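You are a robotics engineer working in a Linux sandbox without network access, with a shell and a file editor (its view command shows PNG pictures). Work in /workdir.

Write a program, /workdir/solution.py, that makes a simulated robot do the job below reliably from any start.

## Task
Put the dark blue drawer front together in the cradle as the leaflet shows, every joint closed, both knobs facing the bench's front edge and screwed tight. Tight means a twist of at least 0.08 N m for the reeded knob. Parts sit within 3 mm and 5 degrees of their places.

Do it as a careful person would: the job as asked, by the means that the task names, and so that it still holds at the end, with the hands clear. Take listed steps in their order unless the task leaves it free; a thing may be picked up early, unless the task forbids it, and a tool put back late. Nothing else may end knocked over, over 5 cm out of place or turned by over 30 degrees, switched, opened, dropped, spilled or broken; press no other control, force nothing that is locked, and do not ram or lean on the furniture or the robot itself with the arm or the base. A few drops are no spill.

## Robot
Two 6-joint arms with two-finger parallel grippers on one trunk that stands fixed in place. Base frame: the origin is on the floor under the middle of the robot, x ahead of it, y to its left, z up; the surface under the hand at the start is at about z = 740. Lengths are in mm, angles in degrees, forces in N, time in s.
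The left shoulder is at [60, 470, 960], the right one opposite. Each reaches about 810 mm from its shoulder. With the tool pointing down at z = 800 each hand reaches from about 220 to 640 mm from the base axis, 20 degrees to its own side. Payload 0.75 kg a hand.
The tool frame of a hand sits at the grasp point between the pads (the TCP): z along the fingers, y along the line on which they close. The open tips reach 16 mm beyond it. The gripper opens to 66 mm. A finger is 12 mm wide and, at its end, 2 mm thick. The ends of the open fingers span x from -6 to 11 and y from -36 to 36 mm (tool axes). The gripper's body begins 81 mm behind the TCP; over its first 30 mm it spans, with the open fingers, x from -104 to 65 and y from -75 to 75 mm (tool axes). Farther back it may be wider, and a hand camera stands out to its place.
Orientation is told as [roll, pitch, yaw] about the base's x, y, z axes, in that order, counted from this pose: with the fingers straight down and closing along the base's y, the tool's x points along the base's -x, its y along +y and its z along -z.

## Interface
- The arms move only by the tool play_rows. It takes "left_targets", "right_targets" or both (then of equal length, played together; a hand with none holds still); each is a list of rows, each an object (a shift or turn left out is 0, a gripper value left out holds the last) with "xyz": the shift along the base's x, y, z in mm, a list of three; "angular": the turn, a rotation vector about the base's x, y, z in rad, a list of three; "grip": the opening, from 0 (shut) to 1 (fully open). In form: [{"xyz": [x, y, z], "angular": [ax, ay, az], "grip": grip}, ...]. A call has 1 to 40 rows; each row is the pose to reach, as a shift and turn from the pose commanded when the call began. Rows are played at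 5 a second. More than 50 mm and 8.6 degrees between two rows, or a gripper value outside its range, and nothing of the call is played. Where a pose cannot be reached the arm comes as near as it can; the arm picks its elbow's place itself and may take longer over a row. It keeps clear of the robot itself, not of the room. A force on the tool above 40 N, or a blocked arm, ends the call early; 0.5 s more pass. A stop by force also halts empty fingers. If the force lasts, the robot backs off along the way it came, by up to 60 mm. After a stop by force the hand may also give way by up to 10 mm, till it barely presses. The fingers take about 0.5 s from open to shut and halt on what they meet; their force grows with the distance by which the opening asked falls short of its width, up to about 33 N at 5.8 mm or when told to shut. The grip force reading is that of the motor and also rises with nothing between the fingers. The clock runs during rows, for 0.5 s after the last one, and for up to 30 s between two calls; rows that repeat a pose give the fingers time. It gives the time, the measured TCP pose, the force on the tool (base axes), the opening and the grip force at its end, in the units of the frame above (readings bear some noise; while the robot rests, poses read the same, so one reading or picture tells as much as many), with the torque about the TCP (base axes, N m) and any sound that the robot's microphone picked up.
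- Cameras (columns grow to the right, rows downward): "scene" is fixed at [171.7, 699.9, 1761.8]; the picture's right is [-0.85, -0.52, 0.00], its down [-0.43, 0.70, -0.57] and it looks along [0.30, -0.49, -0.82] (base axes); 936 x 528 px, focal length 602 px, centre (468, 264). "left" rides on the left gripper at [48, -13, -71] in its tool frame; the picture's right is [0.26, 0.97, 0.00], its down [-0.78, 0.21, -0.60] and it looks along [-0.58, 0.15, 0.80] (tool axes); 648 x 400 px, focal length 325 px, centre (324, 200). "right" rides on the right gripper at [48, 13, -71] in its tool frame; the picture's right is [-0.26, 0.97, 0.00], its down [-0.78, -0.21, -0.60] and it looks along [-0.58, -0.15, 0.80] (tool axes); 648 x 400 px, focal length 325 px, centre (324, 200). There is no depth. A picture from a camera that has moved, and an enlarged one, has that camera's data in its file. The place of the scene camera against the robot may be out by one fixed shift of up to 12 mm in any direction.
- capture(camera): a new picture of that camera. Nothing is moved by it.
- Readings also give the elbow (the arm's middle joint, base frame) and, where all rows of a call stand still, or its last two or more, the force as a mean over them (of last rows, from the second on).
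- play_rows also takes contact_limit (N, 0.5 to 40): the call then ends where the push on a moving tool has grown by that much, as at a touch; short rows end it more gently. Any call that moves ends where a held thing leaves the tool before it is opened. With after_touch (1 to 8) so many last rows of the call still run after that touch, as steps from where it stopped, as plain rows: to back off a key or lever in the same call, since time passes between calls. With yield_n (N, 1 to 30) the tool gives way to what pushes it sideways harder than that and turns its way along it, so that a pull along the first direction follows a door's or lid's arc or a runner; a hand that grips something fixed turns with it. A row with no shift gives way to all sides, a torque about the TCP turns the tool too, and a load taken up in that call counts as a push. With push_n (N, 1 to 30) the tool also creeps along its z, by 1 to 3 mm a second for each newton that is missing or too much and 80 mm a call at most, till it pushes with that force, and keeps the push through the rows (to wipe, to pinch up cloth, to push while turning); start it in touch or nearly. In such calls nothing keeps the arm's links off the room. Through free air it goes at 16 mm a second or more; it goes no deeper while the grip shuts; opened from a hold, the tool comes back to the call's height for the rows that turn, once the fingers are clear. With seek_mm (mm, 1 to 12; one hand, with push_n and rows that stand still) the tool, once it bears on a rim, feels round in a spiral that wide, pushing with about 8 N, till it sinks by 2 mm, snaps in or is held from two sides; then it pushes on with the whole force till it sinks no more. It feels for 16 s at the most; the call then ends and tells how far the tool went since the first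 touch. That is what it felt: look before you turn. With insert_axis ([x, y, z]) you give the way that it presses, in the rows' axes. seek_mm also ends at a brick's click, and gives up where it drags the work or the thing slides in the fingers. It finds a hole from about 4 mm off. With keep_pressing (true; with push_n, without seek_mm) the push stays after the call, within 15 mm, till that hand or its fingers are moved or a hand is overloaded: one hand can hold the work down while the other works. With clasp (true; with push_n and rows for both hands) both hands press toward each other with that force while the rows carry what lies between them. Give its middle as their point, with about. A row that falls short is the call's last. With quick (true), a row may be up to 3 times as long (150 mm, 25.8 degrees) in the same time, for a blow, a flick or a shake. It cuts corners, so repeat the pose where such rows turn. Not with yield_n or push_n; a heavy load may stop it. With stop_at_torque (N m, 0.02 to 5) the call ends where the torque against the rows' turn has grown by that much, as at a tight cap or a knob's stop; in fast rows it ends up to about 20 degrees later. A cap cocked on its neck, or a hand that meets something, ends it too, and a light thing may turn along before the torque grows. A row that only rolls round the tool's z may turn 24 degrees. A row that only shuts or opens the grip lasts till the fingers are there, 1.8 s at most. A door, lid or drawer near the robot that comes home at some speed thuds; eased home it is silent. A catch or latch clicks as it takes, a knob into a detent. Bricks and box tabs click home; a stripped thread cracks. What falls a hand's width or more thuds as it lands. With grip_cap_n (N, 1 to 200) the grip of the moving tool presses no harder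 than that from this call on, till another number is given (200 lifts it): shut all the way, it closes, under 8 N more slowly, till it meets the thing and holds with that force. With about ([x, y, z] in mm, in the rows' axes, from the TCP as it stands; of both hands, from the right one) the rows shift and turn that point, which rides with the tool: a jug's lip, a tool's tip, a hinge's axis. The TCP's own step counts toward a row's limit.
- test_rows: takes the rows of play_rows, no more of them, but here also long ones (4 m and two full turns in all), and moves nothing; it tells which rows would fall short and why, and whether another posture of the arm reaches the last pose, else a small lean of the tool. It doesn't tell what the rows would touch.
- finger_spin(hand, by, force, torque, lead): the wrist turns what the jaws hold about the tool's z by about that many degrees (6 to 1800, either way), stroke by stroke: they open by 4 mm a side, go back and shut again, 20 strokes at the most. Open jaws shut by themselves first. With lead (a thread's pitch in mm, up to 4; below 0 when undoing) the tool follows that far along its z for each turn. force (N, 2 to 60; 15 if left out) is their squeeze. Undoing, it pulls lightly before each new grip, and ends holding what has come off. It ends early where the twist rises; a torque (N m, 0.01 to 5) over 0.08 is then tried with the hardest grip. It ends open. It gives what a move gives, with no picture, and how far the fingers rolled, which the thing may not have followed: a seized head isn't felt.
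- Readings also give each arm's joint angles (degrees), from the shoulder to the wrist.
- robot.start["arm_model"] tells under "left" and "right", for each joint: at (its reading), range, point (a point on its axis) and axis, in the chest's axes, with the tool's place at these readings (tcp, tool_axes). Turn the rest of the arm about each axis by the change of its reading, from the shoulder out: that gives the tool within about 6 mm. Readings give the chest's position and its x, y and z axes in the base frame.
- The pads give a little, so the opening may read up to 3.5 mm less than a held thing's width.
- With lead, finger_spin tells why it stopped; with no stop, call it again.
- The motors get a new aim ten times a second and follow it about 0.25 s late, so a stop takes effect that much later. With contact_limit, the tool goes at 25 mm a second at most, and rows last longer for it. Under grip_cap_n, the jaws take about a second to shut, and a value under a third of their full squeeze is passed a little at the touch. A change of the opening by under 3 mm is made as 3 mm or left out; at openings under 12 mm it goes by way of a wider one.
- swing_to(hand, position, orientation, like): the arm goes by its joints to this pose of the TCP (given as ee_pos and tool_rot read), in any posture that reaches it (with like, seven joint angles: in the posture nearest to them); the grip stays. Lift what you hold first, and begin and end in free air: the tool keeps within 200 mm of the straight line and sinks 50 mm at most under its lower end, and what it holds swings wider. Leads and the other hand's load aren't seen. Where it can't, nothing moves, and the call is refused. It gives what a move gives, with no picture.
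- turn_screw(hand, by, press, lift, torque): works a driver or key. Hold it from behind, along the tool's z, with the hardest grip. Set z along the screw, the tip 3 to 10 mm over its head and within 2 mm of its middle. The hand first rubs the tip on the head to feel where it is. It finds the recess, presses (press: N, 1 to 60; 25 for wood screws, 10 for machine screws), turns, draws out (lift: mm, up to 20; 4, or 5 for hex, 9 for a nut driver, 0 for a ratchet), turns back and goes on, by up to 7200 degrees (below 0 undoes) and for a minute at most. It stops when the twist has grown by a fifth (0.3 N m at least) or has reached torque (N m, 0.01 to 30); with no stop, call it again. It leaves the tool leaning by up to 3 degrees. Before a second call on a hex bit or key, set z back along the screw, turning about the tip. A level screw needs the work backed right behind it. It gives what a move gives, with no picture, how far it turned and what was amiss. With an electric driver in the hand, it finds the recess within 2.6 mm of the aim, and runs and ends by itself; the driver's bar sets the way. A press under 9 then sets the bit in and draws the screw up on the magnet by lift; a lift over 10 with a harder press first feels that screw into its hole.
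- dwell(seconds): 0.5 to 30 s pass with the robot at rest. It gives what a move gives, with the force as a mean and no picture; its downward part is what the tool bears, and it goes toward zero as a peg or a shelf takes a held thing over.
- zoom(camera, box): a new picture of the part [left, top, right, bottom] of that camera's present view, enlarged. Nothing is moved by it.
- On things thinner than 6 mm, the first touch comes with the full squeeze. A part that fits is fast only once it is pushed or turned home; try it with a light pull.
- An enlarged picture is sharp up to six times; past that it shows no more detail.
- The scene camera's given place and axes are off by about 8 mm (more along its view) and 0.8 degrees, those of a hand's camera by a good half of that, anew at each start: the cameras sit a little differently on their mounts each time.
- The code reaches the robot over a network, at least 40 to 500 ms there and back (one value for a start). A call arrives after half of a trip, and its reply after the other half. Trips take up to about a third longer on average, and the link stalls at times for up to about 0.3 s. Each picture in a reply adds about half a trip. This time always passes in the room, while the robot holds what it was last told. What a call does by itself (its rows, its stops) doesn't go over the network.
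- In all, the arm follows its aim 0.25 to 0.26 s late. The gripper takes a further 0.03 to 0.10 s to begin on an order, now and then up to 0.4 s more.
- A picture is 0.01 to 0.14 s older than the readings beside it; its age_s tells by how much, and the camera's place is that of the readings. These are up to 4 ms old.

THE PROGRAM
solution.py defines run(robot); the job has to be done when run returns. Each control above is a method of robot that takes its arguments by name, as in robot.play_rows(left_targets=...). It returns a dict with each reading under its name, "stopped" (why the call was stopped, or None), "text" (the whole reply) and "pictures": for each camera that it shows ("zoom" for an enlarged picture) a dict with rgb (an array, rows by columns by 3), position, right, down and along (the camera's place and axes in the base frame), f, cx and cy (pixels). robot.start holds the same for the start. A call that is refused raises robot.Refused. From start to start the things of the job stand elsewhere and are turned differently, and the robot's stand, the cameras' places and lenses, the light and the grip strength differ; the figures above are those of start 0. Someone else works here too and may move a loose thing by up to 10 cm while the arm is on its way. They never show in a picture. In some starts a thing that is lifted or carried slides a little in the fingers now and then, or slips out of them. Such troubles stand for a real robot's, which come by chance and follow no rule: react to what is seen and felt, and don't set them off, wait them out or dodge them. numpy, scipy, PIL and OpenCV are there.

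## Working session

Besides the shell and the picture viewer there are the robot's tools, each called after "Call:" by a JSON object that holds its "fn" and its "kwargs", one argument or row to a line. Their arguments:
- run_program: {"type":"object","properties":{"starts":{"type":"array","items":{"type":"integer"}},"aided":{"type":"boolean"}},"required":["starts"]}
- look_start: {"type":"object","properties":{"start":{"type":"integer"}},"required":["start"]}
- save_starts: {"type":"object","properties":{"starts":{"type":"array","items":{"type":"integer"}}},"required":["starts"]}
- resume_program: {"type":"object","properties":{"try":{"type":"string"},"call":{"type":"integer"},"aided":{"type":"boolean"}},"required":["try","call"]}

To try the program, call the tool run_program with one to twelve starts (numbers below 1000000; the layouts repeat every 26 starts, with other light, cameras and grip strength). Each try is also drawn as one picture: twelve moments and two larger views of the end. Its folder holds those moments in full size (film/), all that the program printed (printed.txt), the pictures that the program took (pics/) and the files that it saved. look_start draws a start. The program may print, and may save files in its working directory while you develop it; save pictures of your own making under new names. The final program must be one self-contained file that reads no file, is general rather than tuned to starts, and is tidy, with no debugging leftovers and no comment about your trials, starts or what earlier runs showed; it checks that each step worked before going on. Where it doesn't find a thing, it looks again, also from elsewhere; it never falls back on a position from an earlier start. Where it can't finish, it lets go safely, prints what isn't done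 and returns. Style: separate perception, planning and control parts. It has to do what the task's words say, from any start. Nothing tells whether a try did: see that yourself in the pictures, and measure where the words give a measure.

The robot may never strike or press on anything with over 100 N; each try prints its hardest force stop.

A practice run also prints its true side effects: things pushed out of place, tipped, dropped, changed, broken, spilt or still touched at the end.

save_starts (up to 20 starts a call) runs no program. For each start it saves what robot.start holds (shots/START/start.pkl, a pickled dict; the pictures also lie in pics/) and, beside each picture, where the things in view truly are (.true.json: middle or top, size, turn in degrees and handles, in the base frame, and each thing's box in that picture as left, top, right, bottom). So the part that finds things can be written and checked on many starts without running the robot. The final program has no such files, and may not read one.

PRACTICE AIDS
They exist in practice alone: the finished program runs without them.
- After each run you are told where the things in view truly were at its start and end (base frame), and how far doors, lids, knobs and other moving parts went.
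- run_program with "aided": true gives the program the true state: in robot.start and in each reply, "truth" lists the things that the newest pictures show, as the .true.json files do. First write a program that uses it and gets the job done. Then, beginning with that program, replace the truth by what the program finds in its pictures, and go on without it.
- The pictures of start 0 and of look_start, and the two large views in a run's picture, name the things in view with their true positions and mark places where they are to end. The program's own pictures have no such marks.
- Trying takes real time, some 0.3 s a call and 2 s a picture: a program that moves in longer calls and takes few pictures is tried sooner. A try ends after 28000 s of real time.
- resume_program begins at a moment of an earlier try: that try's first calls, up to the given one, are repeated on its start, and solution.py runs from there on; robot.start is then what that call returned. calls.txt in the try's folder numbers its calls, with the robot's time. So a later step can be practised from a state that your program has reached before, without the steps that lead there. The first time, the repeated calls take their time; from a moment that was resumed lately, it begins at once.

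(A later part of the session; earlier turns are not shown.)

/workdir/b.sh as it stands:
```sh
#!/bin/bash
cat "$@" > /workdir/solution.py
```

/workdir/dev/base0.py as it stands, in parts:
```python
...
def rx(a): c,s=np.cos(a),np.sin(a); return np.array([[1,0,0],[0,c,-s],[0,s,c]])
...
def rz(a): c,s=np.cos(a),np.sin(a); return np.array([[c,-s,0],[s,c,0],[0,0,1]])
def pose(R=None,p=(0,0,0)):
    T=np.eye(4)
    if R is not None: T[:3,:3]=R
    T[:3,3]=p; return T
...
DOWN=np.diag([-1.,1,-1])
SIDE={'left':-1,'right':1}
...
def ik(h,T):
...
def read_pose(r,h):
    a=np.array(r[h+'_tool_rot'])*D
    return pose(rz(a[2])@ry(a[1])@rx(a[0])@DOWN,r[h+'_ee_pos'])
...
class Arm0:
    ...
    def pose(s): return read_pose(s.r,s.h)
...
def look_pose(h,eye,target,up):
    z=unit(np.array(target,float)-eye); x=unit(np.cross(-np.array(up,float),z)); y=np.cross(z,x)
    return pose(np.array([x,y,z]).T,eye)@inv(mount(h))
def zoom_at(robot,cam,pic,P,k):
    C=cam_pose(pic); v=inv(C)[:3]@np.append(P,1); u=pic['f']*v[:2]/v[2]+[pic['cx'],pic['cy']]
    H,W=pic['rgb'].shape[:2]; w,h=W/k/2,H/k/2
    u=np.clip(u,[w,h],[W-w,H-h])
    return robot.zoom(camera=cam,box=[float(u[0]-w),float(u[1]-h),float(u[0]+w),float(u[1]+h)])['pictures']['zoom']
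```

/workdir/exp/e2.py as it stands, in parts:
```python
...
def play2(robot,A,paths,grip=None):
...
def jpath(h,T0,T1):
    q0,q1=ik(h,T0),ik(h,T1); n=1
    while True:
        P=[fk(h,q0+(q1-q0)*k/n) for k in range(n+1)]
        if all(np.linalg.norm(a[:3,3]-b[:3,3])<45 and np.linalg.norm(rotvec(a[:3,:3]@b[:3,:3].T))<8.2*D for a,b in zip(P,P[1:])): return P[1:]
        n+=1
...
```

View /tmp/a.png

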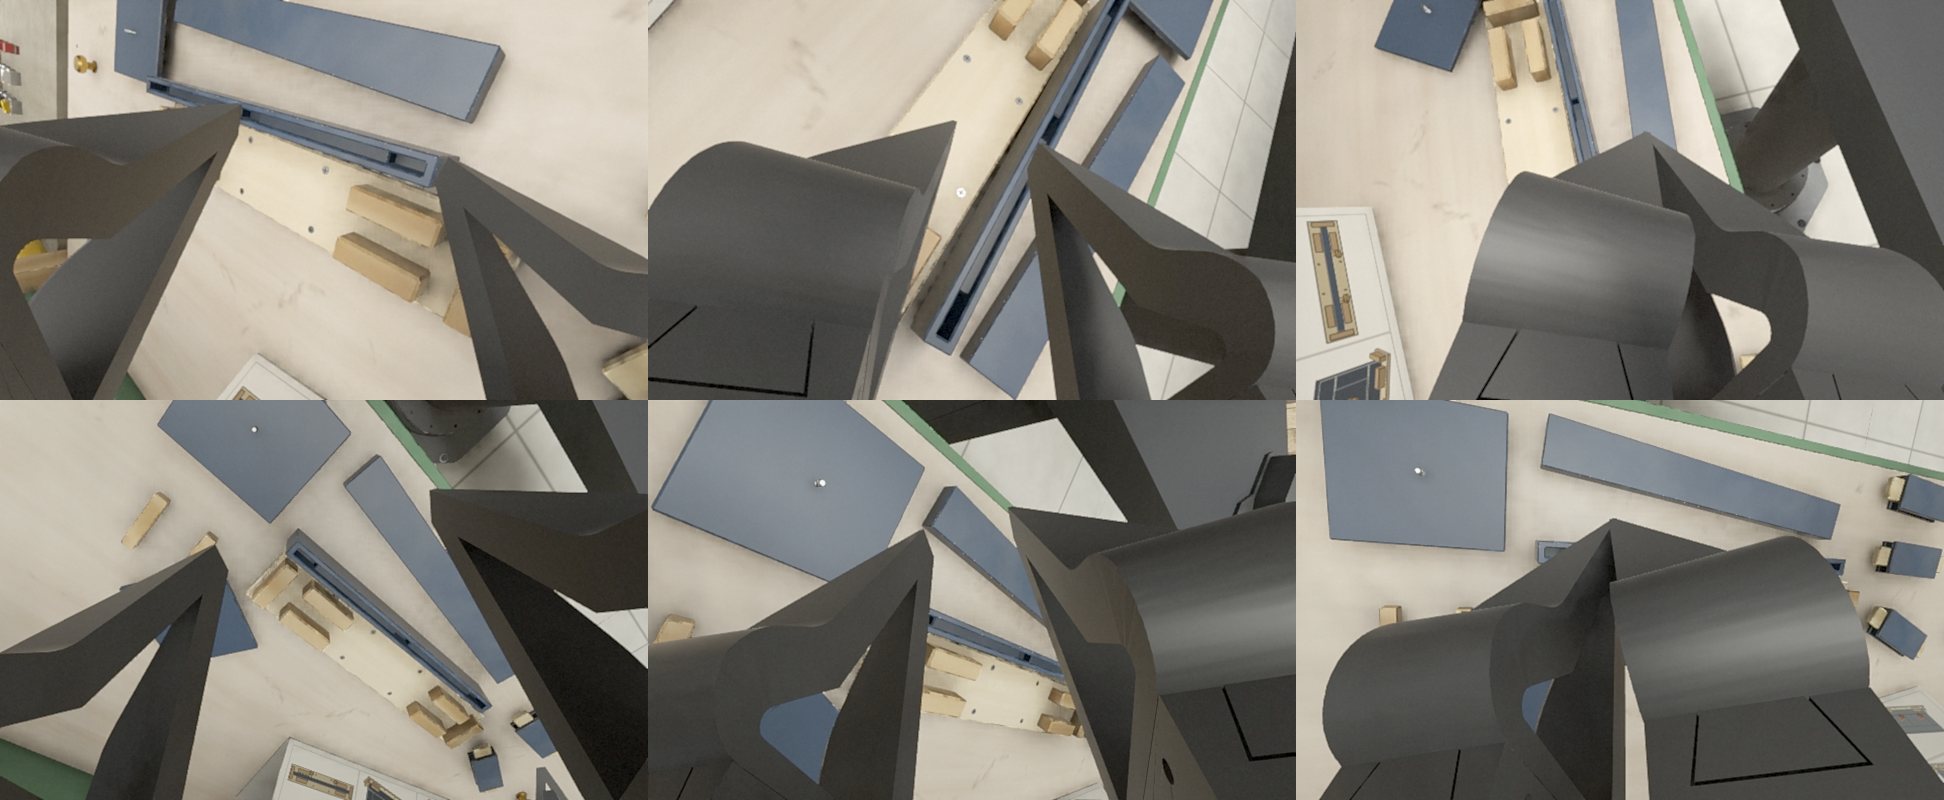

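```bash
cd /workdir; sed -n '1,/^def sample/p' exp/e2.py | head -n -1 > exp/common.py; cat > exp/e3.py <<'EOF'
def run(robot):
    A={h:Arm0(robot,h) for h in SIDE}; log=[]
    def rec(r):
        e=dict(r={k:v for k,v in r.items() if k not in('pictures','truth')},cmd={h:A[h].cmd for h in A},pics={})
        e['pics']['left']=robot.capture(camera='left')['pictures']['left']
        e['zoom']=zoom_at(robot,'left',e['pics']['left'],read_pose(r,'right')[:3,3]-40*read_pose(r,'right')[:3,2],2.5)
        log.append(e); pickle.dump(dict(log=log,start=robot.start),open('log.pkl','wb'))
    TL=look_pose('left',np.array([380,200,1130.]),[380,0,900],[1,0,0.])
    print(ik('left',TL)/D)
    h0=np.array([380,-30,900.])
    first=True
    for R,g in POS:
        T=pose(R,h0)
        P={'right':jpath('right',A['right'].cmd,T)}
        if first: P['left']=jpath('left',A['left'].cmd,TL); first=False
        r=play2(robot,A,P); 
        r=robot.play_rows(right_targets=[{'grip':g}]*2); rec(r)
    for dy in (40,80,120,160):
        print(dy,robot.test_rows(left_targets=[{'xyz':[0,-dy,-150]}])['text'])
B=rx(40*D)@DOWN
POS=[(B@rz(a*D),g) for a,g in ((0,1),(-90,1),(-180,1),(-180,0.0),(-180,0.3))]
EOF
./b.sh dev/base0.py exp/common.py exp/e3.py;  python3 -c "
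from solution import *
TL=look_pose('left',np.array([380,200,1130.]),[380,0,900],[1,0,0.]); print(TL.round(2),ik('left',TL)/D)
for R,g in POS: print(ik('right',pose(R,[380,-30,900.]))/D)
"
```

```text
[[ 7.80000e-01 -2.10000e-01  6.00000e-01  3.82390e+02]
 [ 1.80000e-01 -8.30000e-01 -5.30000e-01  1.42960e+02]
 [ 6.00000e-01  5.20000e-01 -6.10000e-01  1.06478e+03]
 [ 0.00000e+00  0.00000e+00  0.00000e+00  1.00000e+00]] [  47.48686888   -9.0267934   114.46106543  -12.57078281   22.50286351
 -124.00343127]
[44.24128186 26.34932263 93.52065823 46.24340126 39.60997747 12.9914873 ]
[ 44.24128186  26.34932263  93.52065823  46.24340126  39.60997747
 -77.0085127 ]
[  44.24128186   26.34932263   93.52065823   46.24340126   39.60997747
 -167.0085127 ]
[  44.24128186   26.34932263   93.52065823   46.24340126   39.60997747
 -167.0085127 ]
[  44.24128186   26.34932263   93.52065823   46.24340126   39.60997747
 -167.0085127 ]
```

Call:
{"fn": "run_program", "kwargs": {
  "starts": [3],
  "aided": true
}}

```text
start 3: the program ran to its end; ended at 22 s after 24 calls; force stops 0; side effects: none; picture: runs/007_start3/film.png
truly, at the start (base frame, mm): frame rail middle [417.0, 59.0, 762.0], turned -89.0 degrees; frame rail middle [340.0, 62.0, 750.0], turned -96.0 degrees; frame stile middle [311.0, 400.0, 750.0], turned -5.0 degrees; frame muntin middle [395.0, 405.0, 750.0], turned -2.0 degrees; frame stile middle [507.0, 419.0, 750.0], turned -24.0 degrees; infill panel middle [365.0, -213.0, 764.0], turned -90.0 degrees; infill panel middle [581.0, -137.0, 758.0], turned -123.0 degrees; reeded knob middle [509.0, 564.0, 754.0], turned -40.0 degrees; reeded knob middle [431.0, -416.0, 754.0], turned 140.0 degrees; leaflet middle [732.0, 324.0, 873.0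], turned -80.0 degrees
truly, at the end (base frame, mm): frame rail middle [417.0, 59.0, 762.0], turned -89.0 degrees; frame rail middle [340.0, 62.0, 750.0], turned -96.0 degrees; frame stile middle [311.0, 400.0, 750.0], turned -5.0 degrees; frame muntin middle [395.0, 405.0, 750.0], turned -2.0 degrees; frame stile middle [507.0, 419.0, 750.0], turned -24.0 degrees; infill panel middle [365.0, -213.0, 764.0], turned -90.0 degrees; infill panel middle [581.0, -137.0, 758.0], turned -123.0 degrees; reeded knob middle [509.0, 564.0, 754.0], turned -40.0 degrees; reeded knob middle [431.0, -416.0, 754.0], turned 140.0 degrees
[  47.48686888   -9.0267934   114.46106543  -12.57078281   22.50286351
 -124.00343127]
40 every row is in reach
80 every row is in reach
120 every row is in reach
160 every row is in reach
```

```bash
cd /workdir; python3 - <<'EOF'
import pickle,numpy as np,cv2,glob
f=sorted(glob.glob('runs/*_start3/log.pkl'))[-1]; print(f)
d=pickle.load(open(f,'rb'))['log']
g=lambda im:(255*(im/255.)**0.6).astype(np.uint8)
ims=[g(e['zoom']['rgb']) for e in d]+[g(d[1]['pics']['left']['rgb'])]
cv2.imwrite('/tmp/a.png',np.vstack([np.hstack(ims[:3]),np.hstack(ims[3:])])[...,::-1])
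EOF
```

```text
runs/007_start3/log.pkl
```

View /tmp/a.png

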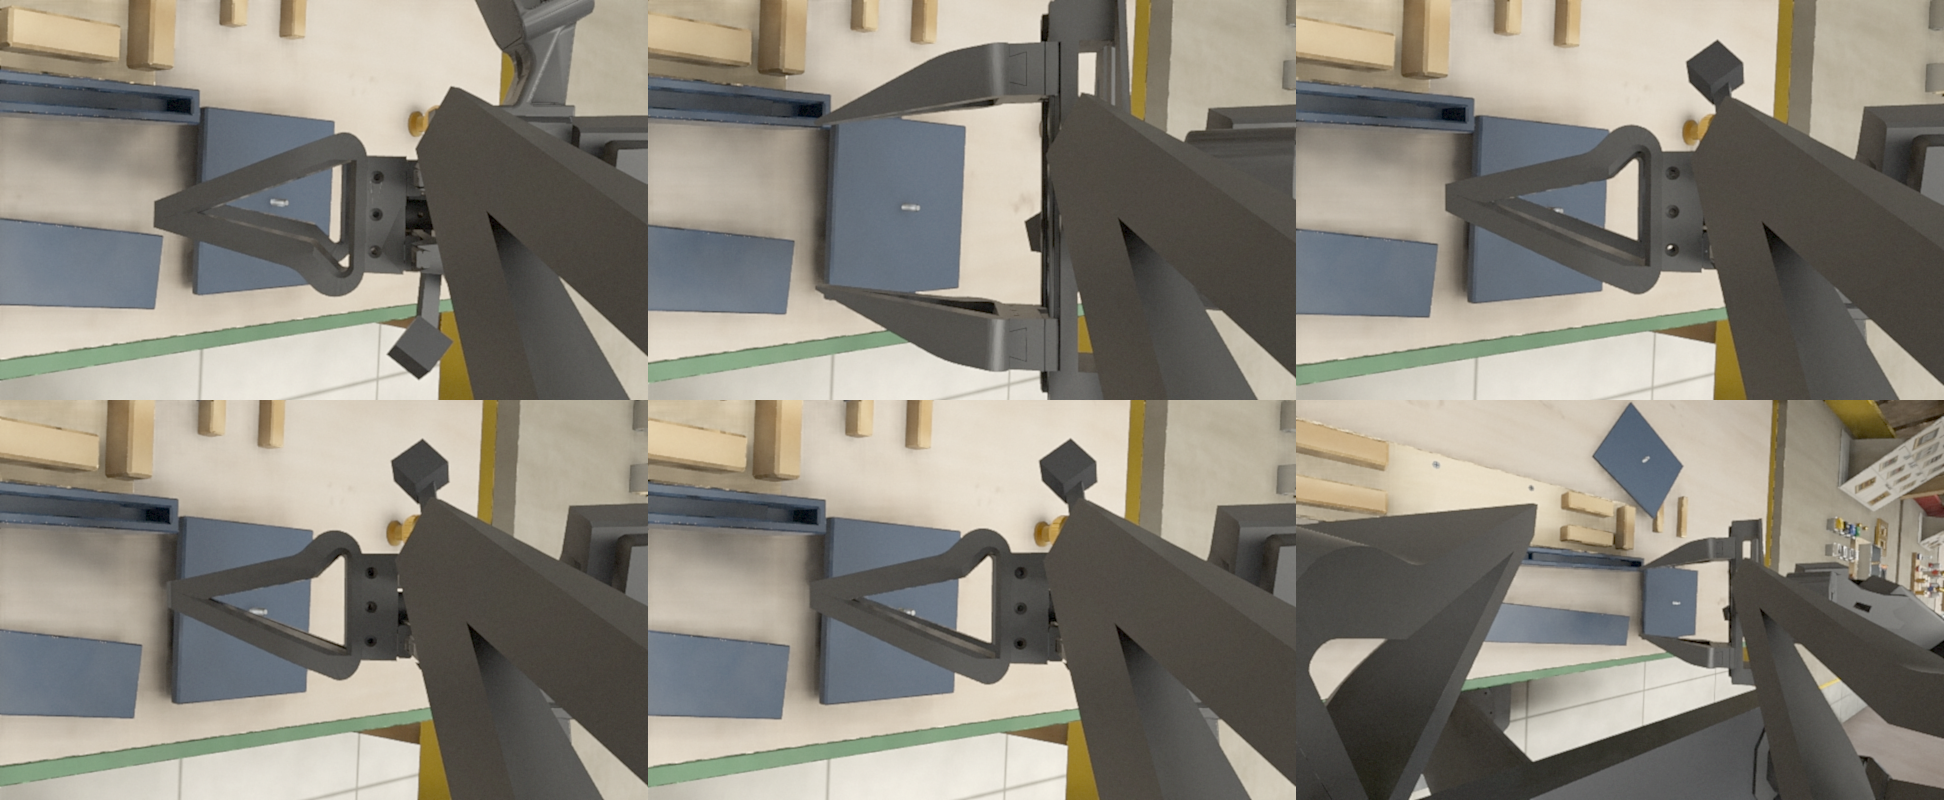

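```bash
cd /workdir; cat > dev/a_geom.py <<'EOF'
"""Puts a frame-and-panel drawer front together in its cradle and screws both knobs on.

The file has five parts: geometry, the models of things and robot, perception, planning and
control. Lengths are in mm and angles in radians; a pose is a 4 x 4 matrix.
"""
import os

os.environ.setdefault("OPENBLAS_NUM_THREADS", "1")

import itertools

import cv2
import numpy as np
from scipy.spatial import ConvexHull

cv2.setNumThreads(1)

# ======================================================================================
# Geometry
# ======================================================================================

DEG = np.pi / 180
EX, EY, EZ = np.eye(3)


def unit(v):
    v = np.asarray(v, float)
    return v / np.linalg.norm(v, axis=-1, keepdims=True)


def cross(a, b):
    a, b = np.asarray(a), np.asarray(b)
    i, j = [1, 2, 0], [2, 0, 1]
    return a[..., i] * b[..., j] - a[..., j] * b[..., i]


def rot_x(a):
    c, s = np.cos(a), np.sin(a)
    return np.array([[1, 0, 0], [0, c, -s], [0, s, c]])


def rot_y(a):
    c, s = np.cos(a), np.sin(a)
    return np.array([[c, 0, s], [0, 1, 0], [-s, 0, c]])


def rot_z(a):
    c, s = np.cos(a), np.sin(a)
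    return np.array([[c, -s, 0], [s, c, 0], [0, 0, 1]])


def rotation(vector):
    return cv2.Rodrigues(np.array(vector, float))[0]


def rotation_vector(R):
    if np.trace(R) < -0.9:
        return cv2.Rodrigues(np.array(R))[0].ravel()
    v = np.array([R[2, 1] - R[1, 2], R[0, 2] - R[2, 0], R[1, 0] - R[0, 1]]) / 2
    sine = np.linalg.norm(v)
    return v if sine < 1e-9 else v * np.arctan2(sine, (np.trace(R) - 1) / 2) / sine


def pose(R=None, p=(0, 0, 0)):
    T = np.eye(4)
    if R is not None:
        T[:3, :3] = R
    T[:3, 3] = p
    return T


def inverse(T):
    return pose(T[:3, :3].T, -T[:3, :3].T @ T[:3, 3])


def apply(T, points):
    return np.asarray(points) @ T[:3, :3].T + T[:3, 3]


def shifted(T, by):
    """The pose T, shifted along the axes that it is given in."""
    return pose(T[:3, :3], T[:3, 3] + by)


def axes_from(z, y):
    """The rotation with this z axis whose y axis is nearest to y."""
    z = unit(z)
    x = unit(cross(y, z))
    return np.array([x, cross(z, x), z]).T


def gap(A, B):
    """The distance and the angle between two poses."""
    cosine = (np.trace(A[:3, :3].T @ B[:3, :3]) - 1) / 2
    return np.linalg.norm(A[:3, 3] - B[:3, 3]), np.arccos(np.clip(cosine, -1, 1))


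def blend(A, B, t):
    turn = rotation(t * rotation_vector(B[:3, :3] @ A[:3, :3].T))
    return pose(turn @ A[:3, :3], A[:3, 3] + t * (B[:3, 3] - A[:3, 3]))


def twists(T):
    """Columns: the twists (turn, shift of the origin) of turning about and shifting along T's axes."""
    R, p = T[:3, :3], T[:3, 3]
    J = np.zeros((6, 6))
    J[:3, :3] = J[3:, 3:] = R
    J[3:, :3] = cross(p, R.T).T
    return J


class Solid:
    """A convex body: the hull of some points, with the material that it shows."""

    def __init__(self, points, material, creases=()):
        self.points, self.material = np.asarray(points, float), material
        hull = ConvexHull(self.points)
        _, first, face = np.unique(np.round(hull.equations, 5) + 0.0, axis=0, return_index=True,
                                   return_inverse=True)
        face = face.ravel()
        self.planes = hull.equations[first]
        self.edges = np.array([(*np.delete(corners, k), face[t], face[other])
                               for t, corners in enumerate(hull.simplices)
                               for k, other in enumerate(hull.neighbors[t]) if face[t] < face[other]])
        self.creases = creases


def box(size, centre=(0, 0, 0), material=None, bevel=0.0):
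    """A box with bevelled edges; its creases run along the middles of the bevels."""
    half, centre = np.array(size) / 2, np.array(centre, float)
    signs = np.array(list(itertools.product((-1, 1), repeat=3)))
    if not bevel:
        return Solid(signs * half + centre, material)
    points = np.vstack([signs * (half - bevel * (1 - axis)) for axis in np.eye(3)]) + centre
    creases = []
    for (a, b, c), s, t in itertools.product(((EX, EY, EZ), (EY, EZ, EX), (EZ, EX, EY)), (-1, 1), (-1, 1)):
        middle = centre + (s * b + t * c) * (half - bevel / 2)
        reach = a * (half - bevel)
        creases.append((middle - reach, middle + reach, s * b, t * c))
    return Solid(points, material, creases)


def turned(profile, material, sides=24):
    """A body of revolution about z from (radius, height) pairs."""
    a = np.arange(sides) * 2 * np.pi / sides
    return Solid(np.vstack([np.c_[r * np.cos(a), r * np.sin(a), np.full(sides, z)] for r, z in profile]),
                 material)


class Shape:
    """Solids that move together. The first `sharp` of them are exact enough to be measured by."""

    def __init__(self, solids, sharp=None):
        self.solids = solids
        self.points = np.vstack([s.points for s in solids])
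        rows = []
        for k, s in enumerate(solids[:sharp]):
            for i, j, a, b in s.edges:
                rows.append(np.r_[s.points[i], s.points[j], s.planes[a, :3], s.planes[b, :3], k, 0])
            rows += [np.r_[np.concatenate(crease), k, 1] for crease in s.creases]
        rows = np.array(rows).reshape(-1, 14)
        self.starts, self.ends, self.normal_a, self.normal_b = np.split(rows[:, :12], 4, axis=1)
        self.owner, self.is_crease = rows[:, 12].astype(int), rows[:, 13] > 0


# ======================================================================================
# Models: the robot
# ======================================================================================

SIDE = {"left": -1, "right": 1}
UPPER_ARM, ELBOW_OFFSET, FOREARM, HAND_LENGTH = 305.85, 11.23 * DEG, 300.0, 199.7
JOINT_LOW = np.array([-175, -104, 2, -175, -105, -175]) * DEG
JOINT_HIGH = np.array([175, 70, 178, 175, 126, 175]) * DEG
TOOL_DOWN = np.diag([-1.0, 1.0, -1.0])
FULL_OPENING = 66.0


def other(hand):
    return "left" if hand == "right" else "right"


def shoulder(hand):
    return np.array([60.0, -470.0 * SIDE[hand], 960.0])


class Posture:
    """An arm at the joint angles q: its elbow, wrist, tool pose and joint axes."""

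    def __init__(self, hand, q):
        s = SIDE[hand]
        heading = rot_z(s * q[0])
        upper = heading @ rot_y(q[1] + ELBOW_OFFSET)
        fore = heading @ rot_y(q[1] + q[2])
        rolled = fore @ rot_z(s * q[3])
        tool = rolled @ rot_y(q[4]) @ rot_z(s * q[5])
        self.hand, self.q, self.shoulder = hand, q, shoulder(hand)
        self.elbow = self.shoulder + UPPER_ARM * upper[:, 2]
        self.wrist = self.elbow + FOREARM * fore[:, 2]
        self.tool = pose(tool, self.wrist + HAND_LENGTH * tool[:, 2])
        self.upper_frame, self.fore_frame = pose(upper, self.shoulder), pose(rolled, self.elbow)
        self.axes = np.array([s * EZ, heading[:, 1], heading[:, 1], s * fore[:, 2], rolled[:, 1], s * tool[:, 2]])
        self.pivots = np.array([self.shoulder, self.shoulder, self.elbow, self.wrist, self.wrist, self.wrist])

    def twists(self):
        return np.hstack([self.axes, cross(self.pivots, self.axes)]).T

    def weight_torques(self, load=0.0, load_at=(0, 0, 0)):
        """What the arm's weight and a load (kg, at a point in tool axes) ask of each joint, in N m."""
        masses = ((0.8, (self.shoulder + self.elbow) / 2, 2),
                  (0.75, 0.45 * self.elbow + 0.55 * self.wrist, 3),
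                  (0.75, apply(self.tool, (-8, 0, -120)), 6),
                  (load, apply(self.tool, load_at), 6))
        torques = np.zeros(6)
        for mass, centre, joints in masses:
            torques[:joints] -= 9.81e-3 * mass * cross(self.axes, centre - self.pivots)[:joints, 2]
        return torques


def joint_angles(hand, tool):
    """The joint angles for a tool pose, elbow up and wrist unflipped; None if it is too far."""
    s = SIDE[hand]
    w = tool[:3, 3] - HAND_LENGTH * tool[:3, 2] - shoulder(hand)
    d = np.sqrt(w @ w)
    if not 60 < d < UPPER_ARM + FOREARM - 0.01:
        return None
    heading = np.arctan2(w[1], w[0])
    lift = (np.arctan2(np.hypot(w[0], w[1]), w[2]) - ELBOW_OFFSET
            - np.arccos((UPPER_ARM ** 2 + d * d - FOREARM ** 2) / (2 * UPPER_ARM * d)))
    bend = np.arccos((d * d - UPPER_ARM ** 2 - FOREARM ** 2) / (2 * UPPER_ARM * FOREARM)) + ELBOW_OFFSET
    M = (rot_z(heading) @ rot_y(lift + bend)).T @ tool[:3, :3]
    return np.array([s * heading, lift, bend, s * np.arctan2(M[1, 2], M[0, 2]),
                     np.arccos(min(1.0, max(-1.0, M[2, 2]))), s * np.arctan2(M[2, 1], -M[2, 0])])


def tool_reading(reply, hand):
    roll, pitch, yaw = np.array(reply[hand + "_tool_rot"]) * DEG
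    return pose(rot_z(yaw) @ rot_y(pitch) @ rot_x(roll) @ TOOL_DOWN, reply[hand + "_ee_pos"])


def camera_reading(picture):
    return pose(axes_from(picture["along"], picture["down"]), picture["position"])


def nominal_mount(hand):
    """Where the hand's camera should sit in tool axes."""
    s = SIDE[hand]
    return pose(axes_from((-0.5761, -0.1529 * s, 0.803), (-0.7761, -0.206 * s, -0.596)), (47.8, 13.0 * s, -71.0))

EOF
cat > dev/c_edges.py <<'EOF'

# ======================================================================================
# Perception: pictures, and the edges that a model should show in them
# ======================================================================================


class Picture:
    """A picture as two channels, brightness and warmth (red less blue), in units of the bench's brightness."""

    def __init__(self, raw, balance=None):
        rgb = raw["rgb"].astype(np.float32)
        sparse = rgb[::4, ::4].reshape(-1, 3)
        level = sparse.mean(1)
        if balance is None:
            light = sparse[(level >= np.percentile(level, 75)) & (sparse.max(1) < 252)]
            balance = np.median(light / light.mean(1, keepdims=True), axis=0) if len(light) else np.ones(3)
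        self.balance = balance
        mix = np.array([[1 / 3, 1 / 3, 1 / 3], [1, 0, -1], [-0.5, 1, -0.5]]) / balance
        mix /= max(np.percentile(level, 90), 110)
        self.channels = cv2.GaussianBlur(cv2.transform(rgb, mix.astype(np.float32)), (0, 0), 0.7)
        self.f, self.centre = raw["f"], np.array([raw["cx"], raw["cy"]]) - 0.5
        self.size = np.array(rgb.shape[1::-1])

    def pixels(self, camera, points):
        """Where points appear for a camera pose, and their depths."""
        local = (np.asarray(points) - camera[:3, 3]) @ camera[:3, :3]
        return self.f * local[..., :2] / np.maximum(local[..., 2:], 1e-3) + self.centre, local[..., 2]

    def rays(self, camera, pixels):
        """The lines of sight through pixels, scaled to a depth of 1."""
        flat = (pixels - self.centre) / self.f
        return np.concatenate([flat, np.ones_like(flat[..., :1])], axis=-1) @ camera[:3, :3].T

    def shows(self, pixels, margin=0):
        return np.all((pixels >= margin) & (pixels <= self.size - 1 - margin), axis=-1)

    def read(self, pixels):
        return cv2.remap(self.channels, pixels.astype(np.float32), None, cv2.INTER_LINEAR,
                         borderMode=cv2.BORDER_REPLICATE)


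def first_hits(eye, rays, placed):
    """For rays from the eye: the depth, body number, solid number and material of what each meets first."""
    depth = np.full(len(rays), np.inf)
    body, part, material = np.full((3, len(rays)), -1)
    directions = unit(rays)
    for b, (T, shape) in enumerate(placed):
        origin = (eye - T[:3, 3]) @ T[:3, :3]
        local = None
        for k, solid in enumerate(shape.solids):
            to_centre = T[:3, :3] @ (solid.centre - origin)
            beyond = to_centre @ to_centre - solid.radius ** 2
            near = np.flatnonzero(directions @ to_centre > (np.sqrt(beyond) if beyond > 0 else -np.inf))
            if not len(near):
                continue
            if local is None:
                local = rays @ T[:3, :3]
            slope = solid.planes[:, :3] @ local[near].T
            slope[slope == 0] = 1e-12
            t = -(solid.planes[:, :3] @ origin + solid.planes[:, 3])[:, None] / slope
            enter = np.where(slope < 0, t, -np.inf).max(0)
            hit = (enter < np.where(slope > 0, t, np.inf).min(0)) & (enter > 0) & (enter < depth[near])
            near = near[hit]
            depth[near], body[near], part[near], material[near] = enter[hit], b, k, solid.material
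    return depth, body, part, material


class Edges:
    """Points on the visible edges of some bodies in one picture, and what the picture shows across them."""

    CANDIDATES = 3

    def __init__(self, picture, camera, placed, wanted, spacing):
        self.picture = picture
        rows = np.vstack([np.zeros((0, 12))] + [self._sample(camera, *placed[b], b, spacing) for b in wanted])
        self.local, points, tangents = rows[:, 0:3], rows[:, 3:6], rows[:, 6:9]
        self.body, solid, crease = rows[:, 9].astype(int), rows[:, 10].astype(int), rows[:, 11] > 0
        self.pixels, self.depth = picture.pixels(camera, points)
        along = unit(picture.pixels(camera, points + 0.1 * tangents)[0] - self.pixels)
        self.normal = np.c_[along[:, 1], -along[:, 0]]
        keep = self._classify(camera, placed, points, solid, crease)
        for name in ("local", "body", "pixels", "depth", "normal", "weights", "blur", "firm"):
            setattr(self, name, getattr(self, name)[keep])

    def _sample(self, camera, T, shape, number, spacing):
        """Rows of local point, point, tangent, body, solid and crease flag, evenly spaced in the picture."""
        picture = self.picture
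        relative = inverse(camera) @ T
        sight = unit(inverse(relative)[:3, 3] - (shape.starts + shape.ends) / 2)
        a, b = (sight * shape.normal_a).sum(1), (sight * shape.normal_b).sum(1)
        chosen = np.flatnonzero(np.where(shape.is_crease, np.minimum(a, b) > 0.2, a * b < 0))
        flip = np.sign((cross(shape.normal_a + shape.normal_b, shape.ends - shape.starts) * -sight).sum(1))[chosen]
        start, end = shape.starts[chosen], shape.ends[chosen]
        p, q = apply(relative, start), apply(relative, end)
        low, high = -picture.centre / picture.f, (picture.size - 1 - picture.centre) / picture.f
        walls = np.array([[1, 0, -low[0]], [0, 1, -low[1]], [-1, 0, high[0]], [0, -1, high[1]]])
        dp, dq = p @ walls.T, q @ walls.T
        crossing = dp / np.where(dp == dq, 1e-12, dp - dq)
        t0, t1 = np.where(dp < 0, crossing, 0).max(1), np.where(dq < 0, crossing, 1).min(1)
        inside = (t0 < t1) & ~((dp < 0) & (dq < 0)).any(1)
        p, q = p + t0[:, None] * (q - p), p + t1[:, None] * (q - p)
        zp, zq = np.maximum(p[:, 2], 1e-3), np.maximum(q[:, 2], 1e-3)
        length = picture.f * np.linalg.norm(p[:, :2] / zp[:, None] - q[:, :2] / zq[:, None], axis=1)
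        count = np.where(inside, length / spacing + (chosen * 0.618) % 1, 0).astype(int)
        edge = np.repeat(np.arange(len(count)), count)
        s = (np.arange(len(edge)) - np.repeat(np.cumsum(count) - count, count) + 0.5) / count[edge]
        s = s * zp[edge] / (s * zp[edge] + (1 - s) * zq[edge])
        span = (end - start)[edge]
        local = start[edge] + (t0[edge] + s * (t1 - t0)[edge])[:, None] * span
        tangents = unit(span) @ T[:3, :3].T * np.where(flip[edge] < 0, -1, 1)[:, None]
        return np.c_[local, apply(T, local), tangents, np.full(len(edge), number),
                     shape.owner[chosen][edge], shape.is_crease[chosen][edge]]

    def _classify(self, camera, placed, points, solid, crease):
        """Finds what lies on both sides of each point, and from that the change of colour to expect."""
        n = len(points)
        side = np.vstack([self.pixels - 1.5 * self.normal, self.pixels + 3.0 * self.normal])
        depth, body, part, material = first_hits(camera[:3, 3], self.picture.rays(camera, side), placed)
        own = (body == np.tile(self.body, 2)) & (part == np.tile(solid, 2))
        inner, outer, behind = material[:n], material[n:], depth[n:] - self.depth
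        slack = 2 + 8 * self.depth / self.picture.f
        keep = own[:n] & self.picture.shows(self.pixels, 3) & np.where(crease, own[n:], behind > -slack)
        keep &= crease | (inner != outer) | (behind > 5)
        self.weights = CONTRAST[inner, outer]
        self.firm = self.weights.any(1)
        keep &= self.firm | np.isin(inner, (PAINT, WOOD))
        self.blur = np.where(crease, 0.5, np.where(self.firm, 0.08, 0.3))
        self.blur[(behind < slack) & ~crease] = 0.4
        return keep

    def strength(self, change):
        """How well changes of colour (one row of them for each point) agree with the expected ones."""
        expected = (change * self.weights[:, None]).sum(-1)
        return np.where(self.firm[:, None], expected, 1.2 * np.hypot(change[..., 0], change[..., 1]))

    def search(self, reach, spacing):
        """Finds the clearest few edges within reach (pixels) along each point's normal."""
        steps = np.arange(-reach - 2, reach + 3)
        line = self.pixels[:, None] + steps[:, None] * self.normal[:, None]
        along = (self.normal[:, ::-1] * (1, -1))[:, None] * min(spacing / 4, 2.0)
        profile = sum(self.picture.read(line + k * along) for k in (-1, 0, 1)) / 3
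        response = self.strength(profile[:, 2:] - profile[:, :-2])
        before, here, after = response[:, :-2], response[:, 1:-1], response[:, 2:]
        peak = (here >= before) & (here > after) & (here > 0.035) & self.picture.shows(line[:, 2:-2], 1)
        score = np.where(peak, here, 0)
        best = np.argsort(-score, axis=1)[:, :self.CANDIDATES]
        fraction = 0.5 * (after - before) / np.maximum(2 * here - before - after, 1e-6)
        self.offsets = np.take_along_axis(steps[2:-2] + np.clip(fraction, -0.5, 0.5), best, 1)
        score = np.take_along_axis(score, best, 1)
        self.scores = np.minimum(score / 0.12, 1) * score / np.maximum(score[:, :1], 1e-6)

    def linearise(self, camera, poses):
        """Each point's shift in the picture since it was sampled, and the twist rates of both its coordinates."""
        points = np.zeros_like(self.local)
        for b in np.unique(self.body):
            points[self.body == b] = apply(poses[b], self.local[self.body == b])
        pixels, depth = self.picture.pixels(camera, points)
        flat = (pixels - self.picture.centre) / self.picture.f
        rate = (camera[:3, :2].T - flat[:, :, None] * camera[:3, 2]) * (self.picture.f / depth)[:, None, None]
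        return pixels - self.pixels, np.concatenate([cross(points[:, None], rate), rate], axis=-1)

    def misfit(self, shift, tolerance):
        """The way from each point to its likeliest edge, in pixels, and how far that edge is trusted."""
        ways = self.offsets - (shift * self.normal).sum(1)[:, None]
        trust = self.scores / (1 + (ways / tolerance[:, None]) ** 2) ** 2
        best = trust.argmax(1)[:, None]
        return np.take_along_axis(ways, best, 1)[:, 0], np.take_along_axis(trust, best, 1)[:, 0]

EOF
python3 - <<'EOF'
import re
p='/workdir/dev/a_geom.py'; s=open(p).read()
s=s.replace("""        self.creases = creases

""","""        self.creases = creases
        self.centre = (self.points.min(0) + self.points.max(0)) / 2
        self.radius = np.linalg.norm(self.points - self.centre, axis=1).max()

""",1); open(p,'w').write(s)
EOF
python3 - <<'EOF'
import pickle,numpy as np,cv2,glob
d=pickle.load(open('/workdir/runs/007_start3/log.pkl','rb'))['log']
g=lambda im:(255*(im/255.)**0.6).astype(np.uint8)
a=cv2.resize(g(d[2]['zoom']['rgb'])[20:320,130:460],None,fx=3,fy=3,interpolation=cv2.INTER_CUBIC)
b=cv2.resize(g(d[1]['zoom']['rgb'])[100:400,130:460],None,fx=3,fy=3,interpolation=cv2.INTER_CUBIC)
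cv2.imwrite('/tmp/a.png',np.hstack([a,b])[...,::-1])
EOF
```

```text
(no output)
```

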